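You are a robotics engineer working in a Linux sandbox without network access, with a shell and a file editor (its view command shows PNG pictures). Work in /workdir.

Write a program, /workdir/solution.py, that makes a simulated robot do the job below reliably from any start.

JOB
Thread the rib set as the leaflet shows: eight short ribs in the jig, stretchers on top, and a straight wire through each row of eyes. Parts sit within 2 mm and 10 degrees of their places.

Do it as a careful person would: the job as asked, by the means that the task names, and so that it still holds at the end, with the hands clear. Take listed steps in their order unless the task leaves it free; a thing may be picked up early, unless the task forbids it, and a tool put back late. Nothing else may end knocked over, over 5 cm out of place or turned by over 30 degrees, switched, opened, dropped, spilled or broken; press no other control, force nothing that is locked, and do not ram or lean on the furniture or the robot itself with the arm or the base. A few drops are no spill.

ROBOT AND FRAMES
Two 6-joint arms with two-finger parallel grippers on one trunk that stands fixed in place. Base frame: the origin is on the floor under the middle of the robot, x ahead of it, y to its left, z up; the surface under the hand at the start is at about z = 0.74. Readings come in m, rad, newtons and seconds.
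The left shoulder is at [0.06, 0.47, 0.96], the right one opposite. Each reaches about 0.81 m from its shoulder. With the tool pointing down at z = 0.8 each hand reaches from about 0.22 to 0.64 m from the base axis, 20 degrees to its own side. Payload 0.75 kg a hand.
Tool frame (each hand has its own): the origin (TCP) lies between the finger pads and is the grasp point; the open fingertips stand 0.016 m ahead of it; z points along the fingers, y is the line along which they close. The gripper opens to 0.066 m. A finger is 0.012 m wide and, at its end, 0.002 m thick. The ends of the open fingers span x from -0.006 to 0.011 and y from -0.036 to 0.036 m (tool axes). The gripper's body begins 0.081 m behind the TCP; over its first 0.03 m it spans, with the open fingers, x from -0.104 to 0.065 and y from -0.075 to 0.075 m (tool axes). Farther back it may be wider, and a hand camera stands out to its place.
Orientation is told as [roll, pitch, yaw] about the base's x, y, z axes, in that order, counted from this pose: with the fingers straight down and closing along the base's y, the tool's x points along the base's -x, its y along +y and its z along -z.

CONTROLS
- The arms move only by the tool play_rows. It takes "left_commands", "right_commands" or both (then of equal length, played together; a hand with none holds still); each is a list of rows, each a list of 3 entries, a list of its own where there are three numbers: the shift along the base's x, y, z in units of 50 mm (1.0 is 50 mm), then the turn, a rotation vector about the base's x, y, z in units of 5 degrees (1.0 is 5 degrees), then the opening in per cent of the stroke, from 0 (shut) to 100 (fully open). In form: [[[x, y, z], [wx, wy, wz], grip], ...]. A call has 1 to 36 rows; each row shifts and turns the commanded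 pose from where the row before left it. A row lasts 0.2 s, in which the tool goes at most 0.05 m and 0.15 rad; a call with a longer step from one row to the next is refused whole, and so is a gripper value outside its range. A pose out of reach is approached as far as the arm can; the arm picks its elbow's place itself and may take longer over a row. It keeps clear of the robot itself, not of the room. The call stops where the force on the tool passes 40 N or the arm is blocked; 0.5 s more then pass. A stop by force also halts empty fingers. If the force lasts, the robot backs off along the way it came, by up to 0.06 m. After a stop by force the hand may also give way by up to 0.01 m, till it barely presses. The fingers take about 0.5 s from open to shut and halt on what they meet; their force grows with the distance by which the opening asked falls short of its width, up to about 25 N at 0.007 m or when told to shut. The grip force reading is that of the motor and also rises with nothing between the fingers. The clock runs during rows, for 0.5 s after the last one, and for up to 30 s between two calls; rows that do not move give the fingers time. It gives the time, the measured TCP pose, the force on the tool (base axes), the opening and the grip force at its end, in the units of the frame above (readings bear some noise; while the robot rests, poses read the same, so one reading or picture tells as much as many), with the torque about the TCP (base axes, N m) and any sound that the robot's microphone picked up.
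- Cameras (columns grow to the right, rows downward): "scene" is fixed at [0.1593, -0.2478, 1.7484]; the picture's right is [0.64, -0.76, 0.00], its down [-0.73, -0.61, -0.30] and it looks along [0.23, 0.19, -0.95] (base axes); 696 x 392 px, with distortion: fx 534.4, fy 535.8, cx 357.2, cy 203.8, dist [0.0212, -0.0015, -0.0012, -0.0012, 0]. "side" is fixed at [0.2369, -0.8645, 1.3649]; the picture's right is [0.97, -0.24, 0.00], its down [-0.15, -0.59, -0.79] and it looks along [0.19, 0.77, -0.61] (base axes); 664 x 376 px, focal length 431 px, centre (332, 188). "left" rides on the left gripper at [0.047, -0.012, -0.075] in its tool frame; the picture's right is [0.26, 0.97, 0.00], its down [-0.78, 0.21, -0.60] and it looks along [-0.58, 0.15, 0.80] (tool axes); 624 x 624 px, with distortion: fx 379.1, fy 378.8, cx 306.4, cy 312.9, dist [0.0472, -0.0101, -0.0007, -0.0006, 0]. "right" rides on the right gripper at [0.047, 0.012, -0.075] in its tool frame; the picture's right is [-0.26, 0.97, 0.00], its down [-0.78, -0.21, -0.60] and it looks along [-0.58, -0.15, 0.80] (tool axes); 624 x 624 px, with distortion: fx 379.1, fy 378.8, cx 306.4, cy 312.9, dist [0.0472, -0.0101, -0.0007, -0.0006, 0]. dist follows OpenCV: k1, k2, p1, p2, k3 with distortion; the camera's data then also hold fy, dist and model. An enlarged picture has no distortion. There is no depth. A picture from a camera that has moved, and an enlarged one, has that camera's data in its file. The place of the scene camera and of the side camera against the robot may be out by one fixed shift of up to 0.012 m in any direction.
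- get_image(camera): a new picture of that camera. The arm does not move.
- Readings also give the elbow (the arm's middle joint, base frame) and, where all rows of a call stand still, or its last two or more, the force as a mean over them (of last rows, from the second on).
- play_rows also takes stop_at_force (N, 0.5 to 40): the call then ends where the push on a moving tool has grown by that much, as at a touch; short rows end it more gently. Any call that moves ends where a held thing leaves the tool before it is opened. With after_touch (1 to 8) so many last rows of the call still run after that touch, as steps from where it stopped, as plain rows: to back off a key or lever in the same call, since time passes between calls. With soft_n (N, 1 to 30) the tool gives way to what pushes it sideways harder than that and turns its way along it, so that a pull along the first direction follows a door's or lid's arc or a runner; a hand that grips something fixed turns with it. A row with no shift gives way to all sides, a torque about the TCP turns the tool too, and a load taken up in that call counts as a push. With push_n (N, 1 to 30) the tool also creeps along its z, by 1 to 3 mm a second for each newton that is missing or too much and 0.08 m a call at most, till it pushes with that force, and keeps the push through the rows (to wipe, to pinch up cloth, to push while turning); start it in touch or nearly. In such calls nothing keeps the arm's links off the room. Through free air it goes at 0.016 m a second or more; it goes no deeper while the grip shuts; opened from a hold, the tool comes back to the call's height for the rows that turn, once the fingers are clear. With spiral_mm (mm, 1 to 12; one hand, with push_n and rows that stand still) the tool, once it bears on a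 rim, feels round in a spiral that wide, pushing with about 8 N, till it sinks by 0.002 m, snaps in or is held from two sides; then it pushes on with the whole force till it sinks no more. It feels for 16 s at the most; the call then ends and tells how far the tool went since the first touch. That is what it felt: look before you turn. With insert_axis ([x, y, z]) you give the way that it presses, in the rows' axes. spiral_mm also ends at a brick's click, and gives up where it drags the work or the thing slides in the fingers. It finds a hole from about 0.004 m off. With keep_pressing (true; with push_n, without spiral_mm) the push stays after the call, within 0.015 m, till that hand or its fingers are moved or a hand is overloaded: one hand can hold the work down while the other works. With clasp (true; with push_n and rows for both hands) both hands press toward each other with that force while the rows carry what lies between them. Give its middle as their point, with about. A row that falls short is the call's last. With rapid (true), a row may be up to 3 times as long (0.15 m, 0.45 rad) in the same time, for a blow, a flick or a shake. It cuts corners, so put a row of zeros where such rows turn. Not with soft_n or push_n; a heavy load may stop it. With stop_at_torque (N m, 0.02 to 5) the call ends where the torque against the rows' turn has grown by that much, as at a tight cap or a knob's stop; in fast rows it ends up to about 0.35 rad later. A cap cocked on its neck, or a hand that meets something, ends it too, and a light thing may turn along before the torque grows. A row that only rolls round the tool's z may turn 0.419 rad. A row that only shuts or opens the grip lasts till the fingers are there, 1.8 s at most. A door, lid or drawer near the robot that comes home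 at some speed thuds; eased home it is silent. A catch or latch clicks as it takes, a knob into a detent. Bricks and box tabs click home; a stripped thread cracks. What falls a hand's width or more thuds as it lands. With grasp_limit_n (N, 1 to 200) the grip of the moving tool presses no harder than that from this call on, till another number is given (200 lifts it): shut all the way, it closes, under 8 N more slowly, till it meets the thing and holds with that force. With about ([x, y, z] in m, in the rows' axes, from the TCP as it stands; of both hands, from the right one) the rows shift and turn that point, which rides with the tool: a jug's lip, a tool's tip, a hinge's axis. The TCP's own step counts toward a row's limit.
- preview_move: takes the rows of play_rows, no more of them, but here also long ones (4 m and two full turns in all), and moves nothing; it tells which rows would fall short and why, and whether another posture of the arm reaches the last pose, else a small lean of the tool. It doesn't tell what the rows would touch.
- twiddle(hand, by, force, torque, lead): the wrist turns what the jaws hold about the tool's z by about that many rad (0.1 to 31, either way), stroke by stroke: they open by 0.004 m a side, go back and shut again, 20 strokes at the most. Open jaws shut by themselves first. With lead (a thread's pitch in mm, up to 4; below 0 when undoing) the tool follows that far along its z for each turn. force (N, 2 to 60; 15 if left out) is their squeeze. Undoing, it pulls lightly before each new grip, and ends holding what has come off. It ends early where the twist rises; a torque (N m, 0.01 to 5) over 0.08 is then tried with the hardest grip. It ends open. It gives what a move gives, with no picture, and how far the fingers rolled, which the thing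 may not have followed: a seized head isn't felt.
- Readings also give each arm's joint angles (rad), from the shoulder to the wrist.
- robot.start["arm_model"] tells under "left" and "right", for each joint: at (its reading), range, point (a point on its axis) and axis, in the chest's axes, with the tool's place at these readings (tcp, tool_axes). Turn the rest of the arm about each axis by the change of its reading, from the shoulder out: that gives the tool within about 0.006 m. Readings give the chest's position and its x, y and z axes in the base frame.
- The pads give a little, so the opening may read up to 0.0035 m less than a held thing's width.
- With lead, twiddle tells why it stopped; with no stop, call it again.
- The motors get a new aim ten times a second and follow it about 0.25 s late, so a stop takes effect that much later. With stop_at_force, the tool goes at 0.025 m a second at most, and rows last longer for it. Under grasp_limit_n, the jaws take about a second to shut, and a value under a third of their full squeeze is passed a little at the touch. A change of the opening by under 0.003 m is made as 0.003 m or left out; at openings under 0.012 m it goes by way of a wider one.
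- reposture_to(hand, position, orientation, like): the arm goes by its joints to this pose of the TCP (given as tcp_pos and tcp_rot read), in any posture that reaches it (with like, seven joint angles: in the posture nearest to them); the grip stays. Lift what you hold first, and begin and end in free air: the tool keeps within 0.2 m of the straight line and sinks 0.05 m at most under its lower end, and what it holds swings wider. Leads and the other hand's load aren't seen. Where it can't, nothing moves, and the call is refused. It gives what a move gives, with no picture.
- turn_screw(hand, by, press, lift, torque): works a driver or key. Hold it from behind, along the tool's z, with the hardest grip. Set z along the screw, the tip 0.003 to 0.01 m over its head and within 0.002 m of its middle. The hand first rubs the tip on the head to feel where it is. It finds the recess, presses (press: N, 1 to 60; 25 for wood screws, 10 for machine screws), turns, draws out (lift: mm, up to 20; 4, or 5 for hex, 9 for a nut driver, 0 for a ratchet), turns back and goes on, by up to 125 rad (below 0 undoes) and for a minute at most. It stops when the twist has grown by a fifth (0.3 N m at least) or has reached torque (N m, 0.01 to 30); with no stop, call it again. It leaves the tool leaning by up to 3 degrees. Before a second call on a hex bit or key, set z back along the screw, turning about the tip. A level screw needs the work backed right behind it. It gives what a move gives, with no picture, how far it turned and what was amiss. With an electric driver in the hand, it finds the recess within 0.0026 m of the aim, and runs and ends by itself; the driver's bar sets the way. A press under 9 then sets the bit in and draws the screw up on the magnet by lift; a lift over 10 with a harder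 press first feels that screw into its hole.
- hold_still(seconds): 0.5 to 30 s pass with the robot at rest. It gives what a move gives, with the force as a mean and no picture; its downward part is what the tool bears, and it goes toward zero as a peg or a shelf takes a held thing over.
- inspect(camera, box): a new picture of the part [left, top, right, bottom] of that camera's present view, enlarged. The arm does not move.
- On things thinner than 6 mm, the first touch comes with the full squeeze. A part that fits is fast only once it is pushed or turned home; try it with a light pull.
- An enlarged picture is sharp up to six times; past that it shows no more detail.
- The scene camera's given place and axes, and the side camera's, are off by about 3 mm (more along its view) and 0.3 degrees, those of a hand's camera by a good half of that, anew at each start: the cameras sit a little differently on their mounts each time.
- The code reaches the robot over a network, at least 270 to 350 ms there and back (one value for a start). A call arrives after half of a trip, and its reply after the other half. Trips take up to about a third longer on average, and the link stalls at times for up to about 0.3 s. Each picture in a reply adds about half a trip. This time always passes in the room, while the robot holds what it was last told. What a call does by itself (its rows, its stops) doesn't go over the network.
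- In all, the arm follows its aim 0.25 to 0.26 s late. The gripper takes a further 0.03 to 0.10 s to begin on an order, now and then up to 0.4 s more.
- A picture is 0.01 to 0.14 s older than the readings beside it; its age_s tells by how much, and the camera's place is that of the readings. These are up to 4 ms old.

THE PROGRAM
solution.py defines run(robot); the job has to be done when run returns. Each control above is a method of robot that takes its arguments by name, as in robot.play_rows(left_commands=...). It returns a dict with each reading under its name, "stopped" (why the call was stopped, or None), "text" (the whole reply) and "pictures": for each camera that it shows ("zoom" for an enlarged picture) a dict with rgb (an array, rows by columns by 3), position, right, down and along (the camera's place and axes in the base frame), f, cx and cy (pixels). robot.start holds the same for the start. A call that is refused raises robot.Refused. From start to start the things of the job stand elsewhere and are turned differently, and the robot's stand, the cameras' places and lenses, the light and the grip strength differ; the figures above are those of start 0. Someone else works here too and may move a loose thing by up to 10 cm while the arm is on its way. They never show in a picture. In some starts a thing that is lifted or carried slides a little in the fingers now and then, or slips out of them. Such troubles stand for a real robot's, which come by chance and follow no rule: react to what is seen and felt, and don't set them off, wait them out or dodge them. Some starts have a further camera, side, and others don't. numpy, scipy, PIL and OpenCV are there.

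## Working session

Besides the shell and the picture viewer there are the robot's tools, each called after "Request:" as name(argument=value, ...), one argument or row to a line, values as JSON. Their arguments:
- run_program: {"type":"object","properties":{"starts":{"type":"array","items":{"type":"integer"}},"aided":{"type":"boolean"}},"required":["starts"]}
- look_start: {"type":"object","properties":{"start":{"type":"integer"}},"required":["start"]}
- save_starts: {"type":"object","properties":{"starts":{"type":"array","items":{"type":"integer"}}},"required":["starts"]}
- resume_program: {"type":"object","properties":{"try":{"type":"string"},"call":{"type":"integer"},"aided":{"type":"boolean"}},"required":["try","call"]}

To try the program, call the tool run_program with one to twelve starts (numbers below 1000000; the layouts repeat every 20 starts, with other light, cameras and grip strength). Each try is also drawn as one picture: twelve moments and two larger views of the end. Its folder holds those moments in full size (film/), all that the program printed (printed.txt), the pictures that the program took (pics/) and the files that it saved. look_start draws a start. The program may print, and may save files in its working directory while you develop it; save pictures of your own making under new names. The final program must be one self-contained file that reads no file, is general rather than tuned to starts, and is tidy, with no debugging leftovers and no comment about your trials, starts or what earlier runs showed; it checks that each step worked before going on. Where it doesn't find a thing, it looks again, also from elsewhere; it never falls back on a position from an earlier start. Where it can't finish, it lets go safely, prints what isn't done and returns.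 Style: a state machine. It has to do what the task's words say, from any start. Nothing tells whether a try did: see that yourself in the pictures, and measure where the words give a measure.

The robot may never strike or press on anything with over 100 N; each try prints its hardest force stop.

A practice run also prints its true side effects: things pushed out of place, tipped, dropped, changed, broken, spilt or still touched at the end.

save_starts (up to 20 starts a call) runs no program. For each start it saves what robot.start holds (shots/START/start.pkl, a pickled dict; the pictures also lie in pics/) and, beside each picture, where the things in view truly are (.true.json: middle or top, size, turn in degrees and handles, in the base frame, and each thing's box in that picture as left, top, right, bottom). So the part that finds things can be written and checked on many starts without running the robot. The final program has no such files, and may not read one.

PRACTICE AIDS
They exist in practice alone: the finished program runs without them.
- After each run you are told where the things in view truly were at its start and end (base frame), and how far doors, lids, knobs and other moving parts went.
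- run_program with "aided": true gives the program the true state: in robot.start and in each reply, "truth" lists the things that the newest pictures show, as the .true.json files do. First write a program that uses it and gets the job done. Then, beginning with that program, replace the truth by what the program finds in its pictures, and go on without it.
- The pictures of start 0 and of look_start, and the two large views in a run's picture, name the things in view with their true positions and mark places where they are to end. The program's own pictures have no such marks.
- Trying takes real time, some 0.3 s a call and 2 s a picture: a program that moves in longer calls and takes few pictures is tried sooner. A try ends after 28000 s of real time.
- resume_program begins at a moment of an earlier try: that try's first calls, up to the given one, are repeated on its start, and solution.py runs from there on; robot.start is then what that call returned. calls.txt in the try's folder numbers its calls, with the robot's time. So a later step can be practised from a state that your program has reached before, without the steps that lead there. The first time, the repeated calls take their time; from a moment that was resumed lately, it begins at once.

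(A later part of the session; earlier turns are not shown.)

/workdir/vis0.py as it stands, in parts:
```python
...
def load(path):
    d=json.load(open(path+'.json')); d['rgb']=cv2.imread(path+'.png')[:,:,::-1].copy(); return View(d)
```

```bash
mkdir -p /workdir/src && cd /workdir && python - <<'EOF'
import pickle,numpy as np
from kin1 import *
np.set_printoptions(precision=3,suppress=True,linewidth=170)
for s in range(20):
    st=pickle.load(open(f'shots/{s}/start.pkl','rb'))
    if s==0: print(st.keys()); print(st['arm_model']['left']); print(st['pictures']['left'].keys())
    print(s,st['chest position'],[ (np.array(st['arm_model'][h]['joints'][1]['point']) if 'joints' in st['arm_model'][h] else '') for h in ('left','right')],st['left_tcp_pos'],st['right_tcp_pos'],st['left_tcp_rot'])
EOF
```

```text
dict_keys(['stopped', 'text', 'time', 'left_tcp_pos', 'left_tcp_rot', 'left_contact_force', 'left_wrist_torque', 'left_gripper_width', 'left_finger_force', 'left_joint angles', 'left_elbow', 'right_tcp_pos', 'right_tcp_rot', 'right_contact_force', 'right_wrist_torque', 'right_gripper_width', 'right_finger_force', 'right_joint angles', 'right_elbow', 'chest position', 'chest axes', 'pictures', 'arm_model'])
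{'at': [1.0568, 0.29967, 0.0, 1.16291, 0.0007, 1.70309, 1.05243], 'range': [[-3.05433, 3.05433], [-1.81514, 1.22173], [0.0, 0.0], [0.03491, 3.10669], [-3.05433, 3.05433], [-1.8326, 2.19911], [-3.05433, 3.05433]], 'point': [[0.06, 0.47, -0.048], [0.06, 0.47, 0.0], [0.06, 0.47, 0.0], [0.1315, 0.3434, 0.2691], [0.2293, 0.1702, 0.2907], [0.2782, 0.0837, 0.3015], [0.2769, 0.0858, 0.1968]], 'axis': [[0.0, 0.0, -1.0], [0.8707, 0.4917, 0.0], [0.0, 0.0, 0.0], [0.8707, 0.4917, 0.0], [-0.4889, 0.8656, -0.1081], [0.8708, 0.4917, -0.0007], [0.0124, -0.0205, 0.9997]], 'slides': [False, False, False, False, False, False, False], 'tcp': [0.2758, 0.0878, 0.1018], 'tool_axes': [[-0.9999, 0.0034, 0.0116], [0.0036, 0.9998, 0.0205], [-0.0116, 0.0205, -0.9997]]}
dict_keys(['position', 'right', 'down', 'along', 'f', 'cx', 'cy', 'fy', 'dist', 'model', 'age_s', 'rgb'])
0 [-0.0001, 0.0, 0.96] ['', ''] [0.2759, 0.0879, 1.0619] [0.3319, -0.1203, 1.03] [0.021, 0.012, -0.004]
1 [0.0001, 0.0, 0.9601] ['', ''] [0.3048, 0.1809, 1.0768] [0.3439, -0.072, 1.0023] [0.016, 0.012, -0.002]
2 [0.0001, 0.0, 0.96] ['', ''] [0.3896, 0.3631, 0.9842] [0.3483, -0.0435, 0.9778] [0.007, 0.017, 0.0]
3 [-0.0001, 0.0, 0.9599] ['', ''] [0.3177, 0.3361, 1.0502] [0.2872, -0.0134, 1.0499] [0.009, 0.016, -0.003]
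4 [0.0002, 0.0001, 0.9599] ['', ''] [0.3111, 0.1688, 1.0714] [0.272, -0.0979, 1.0761] [0.016, 0.014, -0.002]
5 [-0.0, -0.0, 0.96] ['', ''] [0.3891, 0.3025, 1.0125] [0.3456, -0.0653, 1.0239] [0.007, 0.018, 0.0]
6 [-0.0001, -0.0002, 0.9599] ['', ''] [0.3351, 0.1111, 1.0183] [0.3809, -0.1696, 0.9745] [0.017, 0.014, -0.003]
7 [-0.0001, 0.0, 0.9599] ['', ''] [0.3971, 0.2933, 0.983] [0.347, -0.0549, 1.0062] [0.011, 0.019, -0.002]
8 [0.0001, 0.0001, 0.96] ['', ''] [0.3419, 0.3062, 0.9816] [0.2828, -0.0569, 1.0721] [0.01, 0.018, -0.002]
9 [-0.0002, -0.0, 0.9599] ['', ''] [0.347, 0.2334, 1.0631] [0.3441, -0.0724, 0.9907] [0.012, 0.016, -0.003]
10 [0.0001, 0.0, 0.9601] ['', ''] [0.3597, 0.2131, 1.0089] [0.3467, -0.0568, 0.9888] [0.014, 0.016, -0.002]
11 [-0.0001, 0.0002, 0.9601] ['', ''] [0.3128, 0.1646, 1.068] [0.2762, -0.0858, 1.0621] [0.016, 0.014, -0.003]
12 [0.0, -0.0001, 0.96] ['', ''] [0.3292, 0.1293, 1.0137] [0.3243, -0.1395, 1.0136] [0.018, 0.014, -0.005]
13 [-0.0, 0.0, 0.96] ['', ''] [0.3589, 0.2145, 1.0164] [0.3488, -0.0478, 1.0128] [0.014, 0.016, -0.004]
14 [-0.0001, 0.0001, 0.9599] ['', ''] [0.3181, 0.1557, 1.0622] [0.357, -0.2157, 1.0354] [0.018, 0.014, -0.002]
15 [0.0001, -0.0001, 0.9599] ['', ''] [0.3498, 0.228, 0.9933] [0.3475, -0.0547, 0.9771] [0.012, 0.016, -0.004]
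16 [0.0001, 0.0, 0.96] ['', ''] [0.4092, 0.2933, 1.0129] [0.345, -0.0696, 1.0069] [0.009, 0.017, -0.002]
17 [0.0, 0.0001, 0.9601] ['', ''] [0.3361, 0.1081, 1.0162] [0.3196, -0.1503, 1.0617] [0.02, 0.014, -0.004]
18 [0.0, -0.0, 0.9601] ['', ''] [0.3242, 0.3264, 1.0678] [0.2876, -0.0113, 1.056] [0.009, 0.016, 0.0]
19 [-0.0001, 0.0, 0.9601] ['', ''] [0.3979, 0.2898, 1.0461] [0.2811, -0.0629, 1.0312] [0.01, 0.019, 0.0]
```

```bash
cd /workdir; ls -la; ls runs src tmp | head -120; wc -l *.py
```

```text
total 180
drwxr-xr-x  8 agent agent 4096 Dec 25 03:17 .
drwxr-xr-x 22 root  root  4096 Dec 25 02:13 ..
-rw-r--r--  1 agent agent  706 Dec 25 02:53 an1.py
-rw-r--r--  1 agent agent 1112 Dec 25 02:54 an2.py
-rw-r--r--  1 agent agent  986 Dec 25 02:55 an3.py
-rw-r--r--  1 agent agent  610 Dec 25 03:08 an4.py
-rw-r--r--  1 agent agent 1246 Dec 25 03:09 an5.py
-rw-r--r--  1 agent agent 1501 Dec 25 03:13 an6.py
-rw-r--r--  1 agent agent 6440 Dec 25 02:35 ba0.py
-rw-r--r--  1 agent agent 1969 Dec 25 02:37 ba1.py
-rw-r--r--  1 agent agent 2529 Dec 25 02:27 devlib.py
-rw-r--r--  1 agent agent 2476 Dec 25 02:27 e1.py
-rw-r--r--  1 agent agent 2862 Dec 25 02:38 e2.py
-rw-r--r--  1 agent agent 1163 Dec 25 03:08 err1.py
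-rw-r--r--  1 agent agent 1430 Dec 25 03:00 fing.py
-rw-r--r--  1 agent agent 1199 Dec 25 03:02 fing2.py
-rw-r--r--  1 agent agent 1394 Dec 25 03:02 fing3.py
-rw-r--r--  1 agent agent 1912 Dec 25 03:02 fing4.py
-rw-r--r--  1 agent agent  738 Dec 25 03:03 fing5.py
-rw-r--r--  1 agent agent 1450 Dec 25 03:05 fing6.py
-rw-r--r--  1 agent agent  635 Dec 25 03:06 hold1.py
-rw-r--r--  1 agent agent 1437 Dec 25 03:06 hold2.py
-rw-r--r--  1 agent agent 1522 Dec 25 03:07 jig2.py
-rw-r--r--  1 agent agent 1352 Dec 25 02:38 kin0.py
-rw-r--r--  1 agent agent 1436 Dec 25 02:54 kin1.py
-rw-r--r--  1 agent agent 4866 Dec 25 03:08 models.py
-rw-r--r--  1 agent agent  928 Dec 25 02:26 mont.py
drwxr-xr-x  2 agent agent 4096 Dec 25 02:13 pics
-rw-r--r--  1 agent agent 1329 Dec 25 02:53 plot.py
-rw-r--r--  1 agent agent  479 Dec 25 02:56 runlib.py
drwxr-xr-x  5 agent agent 4096 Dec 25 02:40 runs
-rw-r--r--  1 agent agent 1785 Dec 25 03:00 shapefit.py
drwxr-xr-x 22 agent agent 4096 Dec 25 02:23 shots
-rw-r--r--  1 agent agent 6608 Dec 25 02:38 solution.py
drwxr-xr-x  2 agent agent 4096 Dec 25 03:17 src
drwxr-xr-x  3 agent agent 4096 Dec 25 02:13 start0
drwxr-xr-x  2 agent agent 4096 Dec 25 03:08 tmp
-rw-r--r--  1 agent agent 1392 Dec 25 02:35 vis0.py
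-rw-r--r--  1 agent agent 6574 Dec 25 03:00 vis1.py
-rw-r--r--  1 agent agent 7350 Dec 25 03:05 vis2.py
runs:
002_start0
003_start0
004_start3

src:

tmp:
err1.pkl
hposes.pkl
jposes.pkl
m.png
m1.png
m2.png
m3.png
mount.pkl
poses0.pkl
poses1.pkl
scene0.png
scene1.png
   13 an1.py
   18 an2.py
   17 an3.py
   11 an4.py
   19 an5.py
   25 an6.py
   34 ba0.py
   29 ba1.py
   44 devlib.py
   34 e1.py
   39 e2.py
   17 err1.py
   27 fing.py
   26 fing2.py
   24 fing3.py
   33 fing4.py
   11 fing5.py
   27 fing6.py
    9 hold1.py
   21 hold2.py
   23 jig2.py
   29 kin0.py
   25 kin1.py
   64 models.py
   17 mont.py
   18 plot.py
   10 runlib.py
   28 shapefit.py
  103 solution.py
   25 vis0.py
  107 vis1.py
  111 vis2.py
 1038 total
```

```bash
cd /workdir; cat kin1.py vis0.py vis1.py vis2.py models.py
```

```text
import numpy as np
from scipy.spatial.transform import Rotation as Rot
SH={'left':np.array([60,470,960.]),'right':np.array([60,-470,960.])}
def Rz(a): c,s=np.cos(a),np.sin(a); return np.array([[c,-s,0],[s,c,0],[0,0,1]])
def Ry(a): c,s=np.cos(a),np.sin(a); return np.array([[c,0,s],[0,1,0],[-s,0,c]])
def Rx(a): c,s=np.cos(a),np.sin(a); return np.array([[1,0,0],[0,c,-s],[0,s,c]])
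def FK(h,q):
    R=Rz(q[0])@Ry(q[1]);p=SH[h]+R@(59.55,0,300);R=R@Ry(q[2]);p=p+R[:,2]*300
    R=R@Rz(q[3])@Ry(q[4])@Rz(q[5]);T=np.eye(4);T[:3,:3]=R;T[:3,3]=p+R[:,2]*199.75;return T
def IK(h,T):
    w=T[:3,3]-T[:3,2]*199.75-SH[h];a=np.arctan2(w[1],w[0]);r=np.hypot(w[0],w[1]);d=np.hypot(r,w[2])
    l=np.hypot(59.55,300);o=np.arctan2(59.55,300);k=(d*d-l*l-300**2)/(2*l*300)
    if abs(k)>1: return None
    g=np.arccos(k);b=np.arctan2(r,w[2])-np.arctan2(300*np.sin(g),l+300*k)-o;c=g+o
    M=(Rz(a)@Ry(b+c)).T@T[:3,:3]
    return np.array([a,b,c,np.arctan2(M[1,2],M[0,2]),np.arccos(M[2,2]),np.arctan2(M[2,1],-M[2,0])])
def Tpose(r,h):
    T=np.eye(4);T[:3,:3]=Rot.from_euler('xyz',r[h+'_tcp_rot']).as_matrix()@np.diag([-1.,1,-1]);T[:3,3]=np.array(r[h+'_tcp_pos'])*1000;return T
def Tmake(p,R):
    T=np.eye(4);T[:3,:3]=R;T[:3,3]=p;return T
def JAC(h,q):
    T=FK(h,q);J=np.zeros((6,6))
    for j in range(6):
        d=np.zeros(6);d[j]=1e-5;U=FK(h,q+d);J[:3,j]=(U[:3,3]-T[:3,3])/1e-5;J[3:,j]=Rot.from_matrix(U[:3,:3]@T[:3,:3].T).as_rotvec()/1e-5
    return J
import numpy as np, cv2, json
from scipy.spatial.transform import Rotation as Rot
from scipy.spatial import ConvexHull
def T_of(R=None,p=(0,0,0)):
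    T=np.eye(4); T[:3,:3]=np.eye(3) if R is None else R; T[:3,3]=p; return T
def inv(T): return T_of(T[:3,:3].T,-T[:3,:3].T@T[:3,3])
def app(T,P): return np.asarray(P,float)@T[:3,:3].T+T[:3,3]
def expT(x): return T_of(Rot.from_rotvec(x[3:6]).as_matrix(),x[:3])
def logT(T): return np.r_[T[:3,3],Rot.from_matrix(T[:3,:3]).as_rotvec()]
class View:
    def __init__(s,d):
        s.rgb=d['rgb']; s.f=d['f']; s.fy=d.get('fy',d['f']); s.cx=d['cx']; s.cy=d['cy']
        s.dist=np.array(d.get('dist',np.zeros(5)),float)
        U,_,V=np.linalg.svd(np.array([d['right'],d['down'],d['along']]).T)
        s.T=T_of(U@V,np.array(d['position'])*1000); s.h,s.w=s.rgb.shape[:2]
    def proj(s,P):
        x,y=P[...,0]/P[...,2],P[...,1]/P[...,2]; r=np.minimum(x*x+y*y,2.5); k1,k2,p1,p2,k3=s.dist
        g=1+r*(k1+r*(k2+r*k3))
        return np.stack([s.f*(x*g+2*p1*x*y+p2*(r+2*x*x))+s.cx,s.fy*(y*g+p1*(r+2*y*y)+2*p2*x*y)+s.cy],-1)
    def rays(s,uv):
        K=np.array([[s.f,0,s.cx],[0,s.fy,s.cy],[0,0,1]])
        n=cv2.undistortPoints(np.asarray(uv,float).reshape(-1,1,2),K,s.dist).reshape(-1,2)
        return np.c_[n,np.ones(len(n))]
def load(path):
    d=json.load(open(path+'.json')); d['rgb']=cv2.imread(path+'.png')[:,:,::-1].copy(); return View(d)
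from vis0 import *
class Shape:
    """Convex solids with their creases."""
    def __init__(s,solids):
        s.corners=[];s.planes=[];s.stuff=[];edges=[];owner=[];base=0
        for k,(pts,stuff) in enumerate(solids):
            pts=np.asarray(pts,float); hull=ConvexHull(pts); eq=hull.equations
            planes=[]
            for e in eq:
                if not any(np.abs(e-q).max()<1e-4 for q in planes): planes.append(e)
            planes=np.array(planes)
            on=np.abs(pts@planes[:,:3].T+planes[:,3])<1e-4
            for a in range(len(planes)):
                for b in range(a):
                    both=np.flatnonzero(on[:,a]&on[:,b])
                    if len(both)>=2:
                        t=pts[both]@np.cross(planes[a,:3],planes[b,:3])
                        if np.ptp(t)>1e-6:
                            edges.append((base+both[t.argmin()],base+both[t.argmax()])); owner.append(k)
            s.corners.append(pts);s.planes.append(planes);s.stuff.append(stuff);base+=len(pts)
        s.points=np.concatenate(s.corners);s.edges=np.array(edges);s.owner=np.array(owner)
def block(x0,x1,y0,y1,z0,z1,lead=0,cut=(0,0,0,0)):
    a,b,c,d=cut
    ring=lambda x0,x1,y0,y1,z:[(x0,y0,z),(x1,y0,z),(x1,y1,z),(x0,y1,z)]
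    pts=ring(x0,x1,y0,y1,z0)+ring(x0+a,x1-b,y0+c,y1-d,z1)
    return pts+ring(x0,x1,y0,y1,z1-lead) if lead else pts
def cast(scene,dirs):
    """nearest hit per ray: depth, normal (object's own axes), stuff"""
    n=len(dirs);depth=np.full(n,np.inf);normal=np.zeros((n,3));stuff=np.zeros(n,int)
    for shape,T in scene:
        eye=inv(T)[:3,3];d=dirs@T[:3,:3]
        for pts,planes,what in zip(shape.corners,shape.planes,shape.stuff):
            c=app(T,pts)
            if c[:,2].max()<=1: continue
            if c[:,2].min()>1:
                q=c[:,:2]/c[:,2:];lo=q.min(0);hi=q.max(0)
                idx=np.flatnonzero((dirs[:,0]>=lo[0])&(dirs[:,0]<=hi[0])&(dirs[:,1]>=lo[1])&(dirs[:,1]<=hi[1]))
                if not len(idx): continue
            else: idx=np.arange(n)
            slope=d[idx]@planes[:,:3].T;slope[slope==0]=1e-12
            t=-(planes[:,:3]@eye+planes[:,3])/slope
            enter=np.where(slope<0,t,-np.inf);k=enter.argmax(1);t0=enter.max(1)
            hit=(t0<np.where(slope>0,t,np.inf).min(1))&(t0>0)&(t0<depth[idx])
            idx=idx[hit];depth[idx]=t0[hit];normal[idx]=planes[k[hit],:3];stuff[idx]=what
    return depth,normal,stuff
def samples(view,shape,T,others=(),gap=7,clear=1.8):
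    A=app(T,shape.points[shape.edges[:,0]]);B=app(T,shape.points[shape.edges[:,1]])
    lo=np.zeros(len(A));hi=np.ones(len(A))
    l,r,u,d=(4-view.cx)/view.f,(view.w-5-view.cx)/view.f,(4-view.cy)/view.fy,(view.h-5-view.cy)/view.fy
    for pl,off in (((0,0,1),-15),((1,0,-l),0),((-1,0,r),0),((0,1,-u),0),((0,-1,d),0)):
        a=A@pl+off;b=B@pl+off;t=a/np.where(a==b,1e-9,a-b)
        lo=np.where((a<0)&(b>=0),np.maximum(lo,t),lo);hi=np.where((b<0)&(a>=0),np.minimum(hi,t),hi);hi[(a<0)&(b<0)]=-1
    e=np.flatnonzero(hi>lo);A,B,lo,hi=A[e],B[e],lo[e],hi[e]
    a=A+(B-A)*lo[:,None];b=A+(B-A)*hi[:,None]
    span=(b[:,:2]/b[:,2:]-a[:,:2]/a[:,2:])*view.f;length=np.linalg.norm(span,axis=1)
    count=np.where(length>5,np.maximum(1,np.floor(length/gap)),0).astype(int)
    i=np.repeat(np.arange(len(e)),count)
    s=(np.arange(len(i))-np.repeat(np.cumsum(count)-count,count)+.5)/count[i]
    s=s*a[i,2]/(s*a[i,2]+(1-s)*b[i,2]);frac=lo[i]+(hi-lo)[i]*s
    P=A[i]+(B-A)[i]*frac[:,None];tan=span[i]/length[i,None];nrm=np.c_[-tan[:,1],tan[:,0]]
    ray=P/P[:,2:];side=np.c_[nrm,np.zeros(len(P))]/view.f
    dep,nor,stuff=cast([(shape,T),*others],np.concatenate([ray+side*o for o in (-clear,-.05,.05,clear)]))
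    dep=dep.reshape(4,-1);nor=nor.reshape(4,-1,3);stuff=stuff.reshape(4,-1)
    same=lambda p,q:(stuff[p]==stuff[q])&(np.abs(nor[p]-nor[q]).sum(1)<.3)
    keep=(np.abs(np.minimum(dep[1],dep[2])-P[:,2])<.4)&~same(1,2)&same(0,1)&same(2,3)
    uv=view.proj(P);keep&=(uv>3).all(1)&(uv[:,0]<view.w-4)&(uv[:,1]<view.h-4)
    return dict(edge=e[i][keep],frac=frac[keep],X=app(inv(T),P[keep]),uv=uv[keep],n=nrm[keep],stuff=stuff[1:3,keep].T,nor=nor[1:3,keep])
def peaks(view,uv,n,reach,top=4):
    if not hasattr(view,'tone'): view.tone=np.log(cv2.GaussianBlur(view.rgb.astype(np.float32),(0,0),.7)+25)
    o=np.arange(-reach-2,reach+3,dtype=np.float32);t=np.c_[n[:,1],-n[:,0]];prof=0
    for k in (-2,0,2):
        q=(uv+k*t)[:,None]+o[None,:,None]*n[:,None];q=q.astype(np.float32)
        prof=prof+cv2.remap(view.tone,q[...,0],q[...,1],cv2.INTER_LINEAR,borderMode=cv2.BORDER_REPLICATE)/3
    diff=prof[:,2:]-prof[:,:-2];g=np.linalg.norm(diff,axis=2)/1.73
    mid=g[:,1:-1];is_peak=(mid>g[:,:-2])&(mid>=g[:,2:])
    strength=np.where(is_peak,mid,0);order=np.argsort(-strength,1)[:,:top];rows=np.arange(len(uv))[:,None]
    a,b,c=g[rows,order],g[rows,order+1],g[rows,order+2]
    at=order-reach+np.clip(.5*(a-c)/np.minimum(a-2*b+c,-1e-6),-.5,.5)
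    return at,strength[rows,order],diff[rows,order+1].sum(2)
def jac(view,P,n):
    g=np.c_[n[:,0],n[:,1],-(n[:,0]*P[:,0]+n[:,1]*P[:,1])/P[:,2]]*(view.f/P[:,2:])
    return np.c_[g,np.cross(P,g)]
def fit(view,shape,T,others=(),reaches=(12,6,3),info=None,T0=None):
    T0=T if T0 is None else T0
    if info is None: info=np.diag(1/np.r_[[20]*3,[.1]*3]**2)
    for reach in reaches:
        S=samples(view,shape,T,others);at,st,_=peaks(view,S['uv'],S['n'],reach)
        good=np.clip((st-.015)/.05,0,1)
        for scale in np.array([.7,.5,.35,.25,.18,.18])*reach:
            P=app(T,S['X']);r=at-((view.proj(P)-S['uv'])*S['n']).sum(1)[:,None]
            w=good/(1+(r/scale)**2)**2;k=w.argmax(1);rows=np.arange(len(k));r=r[rows,k];w=w[rows,k]
            J=jac(view,P,S['n']);H=J.T@(J*w[:,None])*.1+info
            T=expT(np.linalg.solve(H,J.T@(w*r)*.1-info@logT(T@inv(T0))))@T
    S.update(r=r,w=w,w0=good[rows,k],hit=S['uv']+at[rows,k][:,None]*S['n'])
    return T,S
def draw(view,S,k=2):
    im=cv2.resize(view.rgb,None,fx=k,fy=k,interpolation=cv2.INTER_CUBIC)
    im=np.clip(255*(im/255.)**.7,0,255).astype(np.uint8)
    for S in S if isinstance(S,list) else [S]:
        w=S.get('w',np.ones(len(S['uv'])))
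        for (u,v),ww in zip(S['uv'],w): cv2.circle(im,(int((u+.5)*k*16-8),int((v+.5)*k*16-8)),20,(0,255,0) if ww>.3 else (255,0,0),-1,cv2.LINE_AA,4)
    return im
def save(name,ims,cols=2):
    h=max(i.shape[0] for i in ims);w=max(i.shape[1] for i in ims);rows=-(-len(ims)//cols)
    m=np.zeros((rows*h,cols*w,3),np.uint8)
    for k,i in enumerate(ims): m[k//cols*h:k//cols*h+i.shape[0],k%cols*w:k%cols*w+i.shape[1]]=i
    cv2.imwrite(name,m[:,:,::-1])
from vis0 import *
from vis1 import Shape,block,cast,jac,draw,save
NOTHING,PLATE,COMB,FINGER,WOOD,ROD,METAL,WIRE,_,MASK=range(10)
LIGHT=np.ones(3)/3**.5;WARM=np.array([2,-1,-1])/6**.5
def contrast_table():
    t=np.zeros((10,10,3))
    for other in range(10):
        t[ROD,other]=LIGHT;t[other,ROD]=-LIGHT
    for other in range(10):
        t[other,WIRE]=LIGHT;t[WIRE,other]=-LIGHT
        t[FINGER,other]=LIGHT;t[other,FINGER]=-LIGHT
    t[NOTHING,WOOD]=WARM;t[WOOD,NOTHING]=-WARM
    return t
CONTRAST=contrast_table()
USE=np.ones((10,10),bool);USE[MASK]=USE[:,MASK]=False
for k in (FINGER,ROD,METAL,WIRE): USE[k,k]=False
USE[FINGER,ROD]=USE[ROD,FINGER]=False
def samples(view,shape,T,others=(),gap=7,clear=1.5):
    A=app(T,shape.points[shape.edges[:,0]]);B=app(T,shape.points[shape.edges[:,1]])
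    lo=np.zeros(len(A));hi=np.ones(len(A))
    l,r,u,d=(4-view.cx)/view.f,(view.w-5-view.cx)/view.f,(4-view.cy)/view.fy,(view.h-5-view.cy)/view.fy
    for pl,off in (((0,0,1),-15),((1,0,-l),0),((-1,0,r),0),((0,1,-u),0),((0,-1,d),0)):
        a=A@pl+off;b=B@pl+off;t=a/np.where(a==b,1e-9,a-b)
        lo=np.where((a<0)&(b>=0),np.maximum(lo,t),lo);hi=np.where((b<0)&(a>=0),np.minimum(hi,t),hi);hi[(a<0)&(b<0)]=-1
    e=np.flatnonzero(hi>lo);A,B,lo,hi=A[e],B[e],lo[e],hi[e]
    a=A+(B-A)*lo[:,None];b=A+(B-A)*hi[:,None]
    span=(b[:,:2]/b[:,2:]-a[:,:2]/a[:,2:])*view.f;length=np.linalg.norm(span,axis=1)
    count=np.where(length>4,np.maximum(1,np.floor(length/gap)),0).astype(int)
    i=np.repeat(np.arange(len(e)),count)
    s=(np.arange(len(i))-np.repeat(np.cumsum(count)-count,count)+.5)/count[i]
    s=s*a[i,2]/(s*a[i,2]+(1-s)*b[i,2]);frac=lo[i]+(hi-lo)[i]*s
    P=A[i]+(B-A)[i]*frac[:,None];tan=span[i]/length[i,None];nrm=np.c_[-tan[:,1],tan[:,0]]
    ray=P/P[:,2:];side=np.c_[nrm,np.zeros(len(P))]/view.f
    dep,nor,stuff=cast([(shape,T),*others],np.concatenate([ray+side*o for o in (-clear,-.02,.02,clear)]))
    dep=dep.reshape(4,-1);nor=nor.reshape(4,-1,3);stuff=stuff.reshape(4,-1)
    same=lambda p,q:(stuff[p]==stuff[q])&((np.abs(nor[p]-nor[q]).sum(1)<.3)|~USE[stuff[p],stuff[p]])
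    keep=(np.abs(np.minimum(dep[1],dep[2])-P[:,2])<.5)&~same(1,2)&same(0,1)&same(2,3)&USE[stuff[1],stuff[2]]
    uv=view.proj(P);keep&=(uv>3).all(1)&(uv[:,0]<view.w-4)&(uv[:,1]<view.h-4)
    return dict(edge=e[i][keep],frac=frac[keep],X=app(inv(T),P[keep]),uv=uv[keep],n=nrm[keep],stuff=stuff[1:3,keep].T)
def profiles(view,S,reach):
    if not hasattr(view,'tone'): view.tone=np.log(cv2.GaussianBlur(view.rgb.astype(np.float32),(0,0),.7)+60)
    uv,n=S['uv'],S['n'];o=np.arange(-reach-2,reach+3,dtype=np.float32);t=np.c_[n[:,1],-n[:,0]];prof=0
    for k in (-2,0,2):
        q=((uv+k*t)[:,None]+o[None,:,None]*n[:,None]).astype(np.float32)
        prof=prof+cv2.remap(view.tone,q[...,0],q[...,1],cv2.INTER_LINEAR,borderMode=cv2.BORDER_REPLICATE)/3
    diff=prof[:,2:]-prof[:,:-2];want=CONTRAST[S['stuff'][:,0],S['stuff'][:,1]]
    return np.where(want.any(1)[:,None],np.einsum('ijk,ik->ij',diff,want),np.linalg.norm(diff,axis=2))/1.73
def peaks(g,reach,top=4):
    mid=g[:,1:-1];strength=np.where((mid>g[:,:-2])&(mid>=g[:,2:]),mid,0)
    order=np.argsort(-strength,1)[:,:top];rows=np.arange(len(g))[:,None]
    a,b,c=g[rows,order],g[rows,order+1],g[rows,order+2]
    return order-reach+np.clip(.5*(a-c)/np.minimum(a-2*b+c,-1e-6),-.5,.5),np.clip((strength[rows,order]-.012)/.04,0,1)
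def search(view,S,T,cov,reach,rng=np.random.default_rng(0)):
    """Best pose within the spread cov, by cross-entropy search over the edge scores."""
    g=profiles(view,S,reach);mid=g[:,1:-1]
    score=np.where((mid>g[:,:-2])&(mid>=g[:,2:]),np.sqrt(np.clip((mid-.012)/.12,0,1)),0).astype(np.float32)
    pick=rng.permutation(len(score))[:350];score=score[pick]
    J=jac(view,app(T,S['X'][pick]),S['n'][pick]);root=np.linalg.cholesky(cov);K=(J@root).astype(np.float32)
    cols=np.arange(score.shape[1]);rows=np.arange(len(score))*score.shape[1]
    pool=rng.normal(size=(1500,6))*1.2
    for blur in np.geomspace(max(reach/5,1.5),1.2,7):
        soft=(score[:,None,:]*np.exp(-.5*((cols[:,None]-cols)/blur)**2).astype(np.float32)).max(2);soft-=soft.mean(1,keepdims=True)*.7;soft[:,[0,-1]]=0
        at=np.clip(np.rint(pool.astype(np.float32)@K.T).astype(int)+reach,0,2*reach)
        value=soft.ravel()[at+rows].mean(1)-.002*(pool**2).sum(1);elite=pool[np.argsort(-value)[:40]]
        step=np.linalg.cholesky(np.linalg.inv(K.T@K/len(K)/(.45*blur)**2+np.eye(6)*4))
        pool=np.r_[elite,np.repeat(elite,20,0)+rng.normal(size=(800,6))@step.T]
    return expT(root@elite[0])@T
def fit(view,shape,T,others=(),reaches=(6,3),info=None,T0=None,wide=0):
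    T0=T if T0 is None else T0
    if info is None: info=np.diag(1/np.r_[[20]*3,[.1]*3]**2)
    if wide:
        T=search(view,samples(view,shape,T,others),T,np.linalg.inv(info),wide)
    for reach in reaches:
        S=samples(view,shape,T,others)
        if len(S['uv'])<3: S.update(r=np.zeros(len(S['uv'])),w=np.zeros(len(S['uv'])),w0=np.zeros(len(S['uv'])));return T,S
        at,good=peaks(profiles(view,S,reach),reach)
        for scale in np.maximum(np.array([.7,.5,.35,.25,.2])*reach,1):
            P=app(T,S['X']);r=at-((view.proj(P)-S['uv'])*S['n']).sum(1)[:,None]
            w=good/(1+(r/scale)**2)**2;k=w.argmax(1);rows=np.arange(len(k));r=r[rows,k];w=w[rows,k]
            J=jac(view,P,S['n']);H=J.T@(J*w[:,None])*.3+info
            T=expT(np.linalg.solve(H,J.T@(w*r)*.3-info@logT(T@inv(T0))))@T
    S.update(r=r,w=w,w0=good[rows,k],H=H)
    return T,S
def refine(build,pr,free,items,rounds=((6,3),(4,3),(3,)),verbose=True,pw=.3):
    for reaches in rounds:
        H=np.eye(len(free))*pw**2;g=np.zeros(len(free));tot=[];cache={}
        for it in items:
            key=repr(it.get('args',()))
            if key not in cache:
                sh=Shape(build(pr,*it.get('args',())));dP=[]
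                for k in free:
                    q=dict(pr);q[k]+=1e-3;dP.append((np.concatenate([np.asarray(p,float) for p,_ in build(q,*it.get('args',()))])-sh.points)/1e-3)
                cache[key]=sh,np.array(dP)
            sh,dP=cache[key];v=it['view'];info=it.get('info',np.diag(1/np.r_[[20]*3,[.1]*3]**2))
            k=max(1,int(round((v.f/379)**.5)))
            T,S=fit(v,sh,it['T'],it.get('others',()),[r*k for r in reaches],info,it.get('T0'));it['T']=T;it['S']=S
            R=reaches[0]*k;at,good=peaks(profiles(v,S,R),R);w=good/(1+(at/(R*.5))**2)**2;j=w.argmax(1);rows=np.arange(len(j));r=at[rows,j];w=w[rows,j]*.3/k
            P=app(T,S['X']);J=jac(v,P,S['n']);e=sh.edges[S['edge']]
            dX=dP[:,e[:,0]]*(1-S['frac'])[:,None]+dP[:,e[:,1]]*S['frac'][:,None]
            Js=np.einsum('knj,nj->nk',dX@T[:3,:3].T,J[:,:3])
            A=J.T@(J*w[:,None])+info;B=J.T@(Js*w[:,None]);bp=J.T@(w*r)-info@logT(T@inv(it.get('T0',T)))
            H+=Js.T@(Js*w[:,None])-B.T@np.linalg.solve(A,B);g+=Js.T@(w*r)-B.T@np.linalg.solve(A,bp)
            tot.append(S['w'].mean());it['upd']=(A,B,bp)
        d=np.linalg.solve(H,g)
        for it in items:
            A,B,bp=it['upd'];it['T']=expT(np.linalg.solve(A,bp-B@d))@it['T']
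        for k,x in zip(free,d): pr[k]+=x
        if verbose: print('w',np.round(np.mean(tot),3),'step',np.round(np.abs(d).max(),3),end=' | ')
    sd=np.sqrt(np.diag(np.linalg.inv(H)))
    print('\n'+', '.join(f'{k}={pr[k]:.2f}({s:.2f})' for k,s in zip(free,sd)))
    return pr
from vis2 import *
import pickle
from runlib import pictures
from kin1 import Tpose,Rz
from fing4 import fingers,M
np.set_printoptions(precision=2,suppress=True,linewidth=170)
for h in M: M[h][2,3]=-74.9
FP={'x0': -1.42, 'x1': 8.52, 'z0': 16.73, 'y0': 0.03, 'y1': 4.36, 'y2': 4.8, 't0': 1.71, 't1': 21.88, 'a0': 15.97, 'a1': 8.59, 'a2': 8.86}
def knuckles(w):
    return [([(x,s*yy,z) for x,z in ((17,-26),(23.5,-38),(26.5,-48),(26.5,-70),(-28,-70),(-17,-26)) for yy in (w/2+(16-z)*.085,w/2+34)],9) for s in (-1,1)]
def handmask(w):
    return Shape([(p,9) for p,_ in fingers(dict(FP,x0=-1.9,x1=9,z0=17.2,y0=-.4,t0=2.5,t1=22.7),w)]+knuckles(w))
def calib(v,h,w=66.):
    T0=inv(M[h]);T,S=fit(v,Shape(fingers(FP,w)),T0,[(Shape(knuckles(w)),T0)],info=np.diag(1/np.r_[1.2,1.2,2.5,[.003]*3]**2),wide=22);return inv(T)
def rod(x0,x1,y,z,ry,rz,n=8):
    a=(np.arange(n)+.5)*2*np.pi/n;k=1/np.cos(np.pi/n)
    return [(x,y+ry*k*np.cos(t),z+rz*k*np.sin(t)) for x in (x0,x1) for t in a]
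def ring(x,y,z,r,hw,n=12):
    a=np.arange(n)*2*np.pi/n
    return [(x+r*np.cos(t),y+s,z+r*np.sin(t)) for s in (-hw,hw) for t in a]
RP=dict(rz=1.5,ry=1.5,sz=5.6,srz=1.3,sry=1.3,xe=135,xs=-115,re=3.4,we=1.4,xt=-144.5,xt1=-140,rt=1.6,jx0=-6,jx1=6,jz0=-2.5,jz1=8,jw=2)
def rib(p):
    return [(rod(p['xt1'],p['xe']-p['re']+.3,0,0,p['ry'],p['rz']),ROD),(rod(p['xs']+p['re']-.3,p['jx0'],0,p['sz'],p['sry'],p['srz']),ROD),
            (ring(p['xe'],0,0,p['re'],p['we']),METAL),(ring(p['xs'],0,p['sz'],p['re'],p['we']),METAL),(rod(p['xt'],p['xt1'],0,0,p['rt'],p['rt']),METAL),
            (block(p['jx0'],p['jx1'],-p['jw'],p['jw'],p['jz0'],p['jz1']),METAL)]
HP=dict(hb=8,hx=95,hw=5,hL=95,hz=29,hs=2.2,hf=20,hl=1,hc=1,zr=21.5,x0=0,HX=150,HY=102.5)
def holder(p,ribs=(1,1,-1,1,1,-1,1,1)):
    S=[(block(-p['HX'],p['HX'],-p['HY'],p['HY'],0,p['hb']),WOOD)];ys=(np.arange(8)-3.5)*24
    for x in (-p['hx'],p['hx']):
        S.append((block(x-p['hw'],x+p['hw'],-p['hL'],p['hL'],p['hb'],p['hf']),WOOD))
        for a,b in zip(np.r_[-p['hL'],ys+p['hs']],np.r_[ys-p['hs'],p['hL']]): S.append((block(x-p['hw'],x+p['hw'],a,b,p['hf'],p['hz']),WOOD))
    for y,s in zip(ys,ribs):
        if s: S+=[((np.array(q)+(p['x0'],0,0))*(s,s,1)+(0,y,p['zr']),k) for q,k in rib(p)]
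    return S
WP=dict(WX=115,WY=37.5,wb=8,wx=70,ww=4,wL=28,wz=21,ws=1.2,wf=18,wy=18,wr=.6,wzr=18.6)
def wireholder(p,wires=(1,1)):
    S=[(block(-p['WX'],p['WX'],-p['WY'],p['WY'],0,p['wb']),WOOD)];ys=np.array([-1,1])*p['wy']
    for x in (-p['wx'],p['wx']):
        S.append((block(x-p['ww'],x+p['ww'],-p['wL'],p['wL'],p['wb'],p['wf']),WOOD))
        for a,b in zip(np.r_[-p['wL'],ys+p['ws']],np.r_[ys-p['ws'],p['wL']]): S.append((block(x-p['ww'],x+p['ww'],a,b,p['wf'],p['wz']),WOOD))
    for y,s in zip(ys,wires):
        if s: S.append((rod(-108,108,y,p['wzr'],p['wr'],p['wr']),WIRE))
    return S
def spread(T,mm,rad,centre=None):
    """information matrix (camera frame twist) of an error about the camera"""
    return np.diag(1/np.r_[[mm]*3,[rad]*3]**2)
RP.update({'rz': 1.64, 'ry': 1.43, 'sz': 5.45, 'srz': 1.3, 'sry': 1.19, 'xe': 135.0, 'xs': -115.29, 're': 3.22, 'we': 1.17, 'xt': -144.8, 'xt1': -141.05, 'rt': 1.43, 'jx0': -5.85, 'jx1': 5.63, 'jz0': -1.85, 'jz1': 7.63, 'jw': 1.64})
HP.update({'hb': 7.63, 'hx': 90.2, 'hw': 5.09, 'hL': 93.39, 'hz': 28.0, 'hs': 2.52, 'hf': 19.2,'zr': 20.69, 'x0': 0.1})
JP=dict(xn=-115,W=22,L=192.4,zp=5.5,zb=17.4,lead=4,c=2.4,cv=2.3,g=1.7,dg=5.7,pitch=22,s=3.6,xf=135,ztf=26.3,ztn=32,zl=19.7,xl=-5,xs0=3.3,xs1=6.5,zs0=22.6,zs1=26.4,bx0=-157,bx1=-145.5,bc=3,bz=26.4,blead=4,bL=192,xln=-5,zln=19.7,PX=160,PY=105)
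def jig(p,ribs=(0,)*8):
    globals().update({'_'+k:v for k,v in p.items()})
    S=[(block(-_PX,_PX,-_PY,_PY,0,_zp),PLATE)]
    ys=(np.arange(8)-3.5)*_pitch
    lo=np.r_[-_L/2,ys+_s/2];hi=np.r_[ys-_s/2,_L/2]
    for x,zt in ((_xn,_ztn),(_xf,_ztf)):
        S.append((block(x-_W/2,x+_W/2,-_L/2,_L/2,_zp,_zb),2))
        for a,b in zip(lo,hi):
            S+= [(block(x-_W/2,x-_g/2,a,b,_zb,zt,_lead,(0,_cv,_c,_c)),2),(block(x+_g/2,x+_W/2,a,b,_zb,zt,_lead,(_cv,0,_c,_c)),2),(block(x-_g/2,x+_g/2,a,b,_zb,zt-_dg),2)]
    for y,r in zip(ys,ribs):
        S+=[(block(_xf-_W/2,_xf+_xl,y-_s/2,y+_s/2,_zb,_zl),2),(block(_xn-_W/2,_xn+_xln,y-_s/2,y+_s/2,_zb,_zln),2),(block(_xf+_xs0,_xf+_W/2,y-_s/2,y+_s/2,_zb,_zs1,_zs1-_zs0,(_xs1-_xs0,0,0,0)),2)]
        if r: S+=[(np.array(q)+(0,y,_zl+1.5),k) for q,k in rib(RP)]
    S.append((block(_bx0,_bx1,-_bL/2,_bL/2,_zp,_bz,_blead,(0,_bc,0,0)),2))
    return S
JP.update({'xn': -115, 'W': 22, 'L': 192, 'zp': 5.4, 'zb': 17.5, 'lead': 4.0, 'c': 2.47, 'cv': 2.2, 'g': 1.75, 'dg': 5.75, 'pitch': 22.0, 's': 3.57, 'xf': 135.0, 'ztf': 26.46, 'ztn': 32.0, 'zl': 19.9, 'xl': -5, 'xs0': 3.47, 'xs1': 6.48, 'zs0': 22.45, 'zs1': 26.46, 'bx0': -154, 'bx1': -145.25, 'bc': 3, 'bz': 26.46, 'blead': 4.0, 'bL': 192, 'xln': -5, 'zln': 19.9, 'PX': 159.8, 'PY': 104.9})
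```

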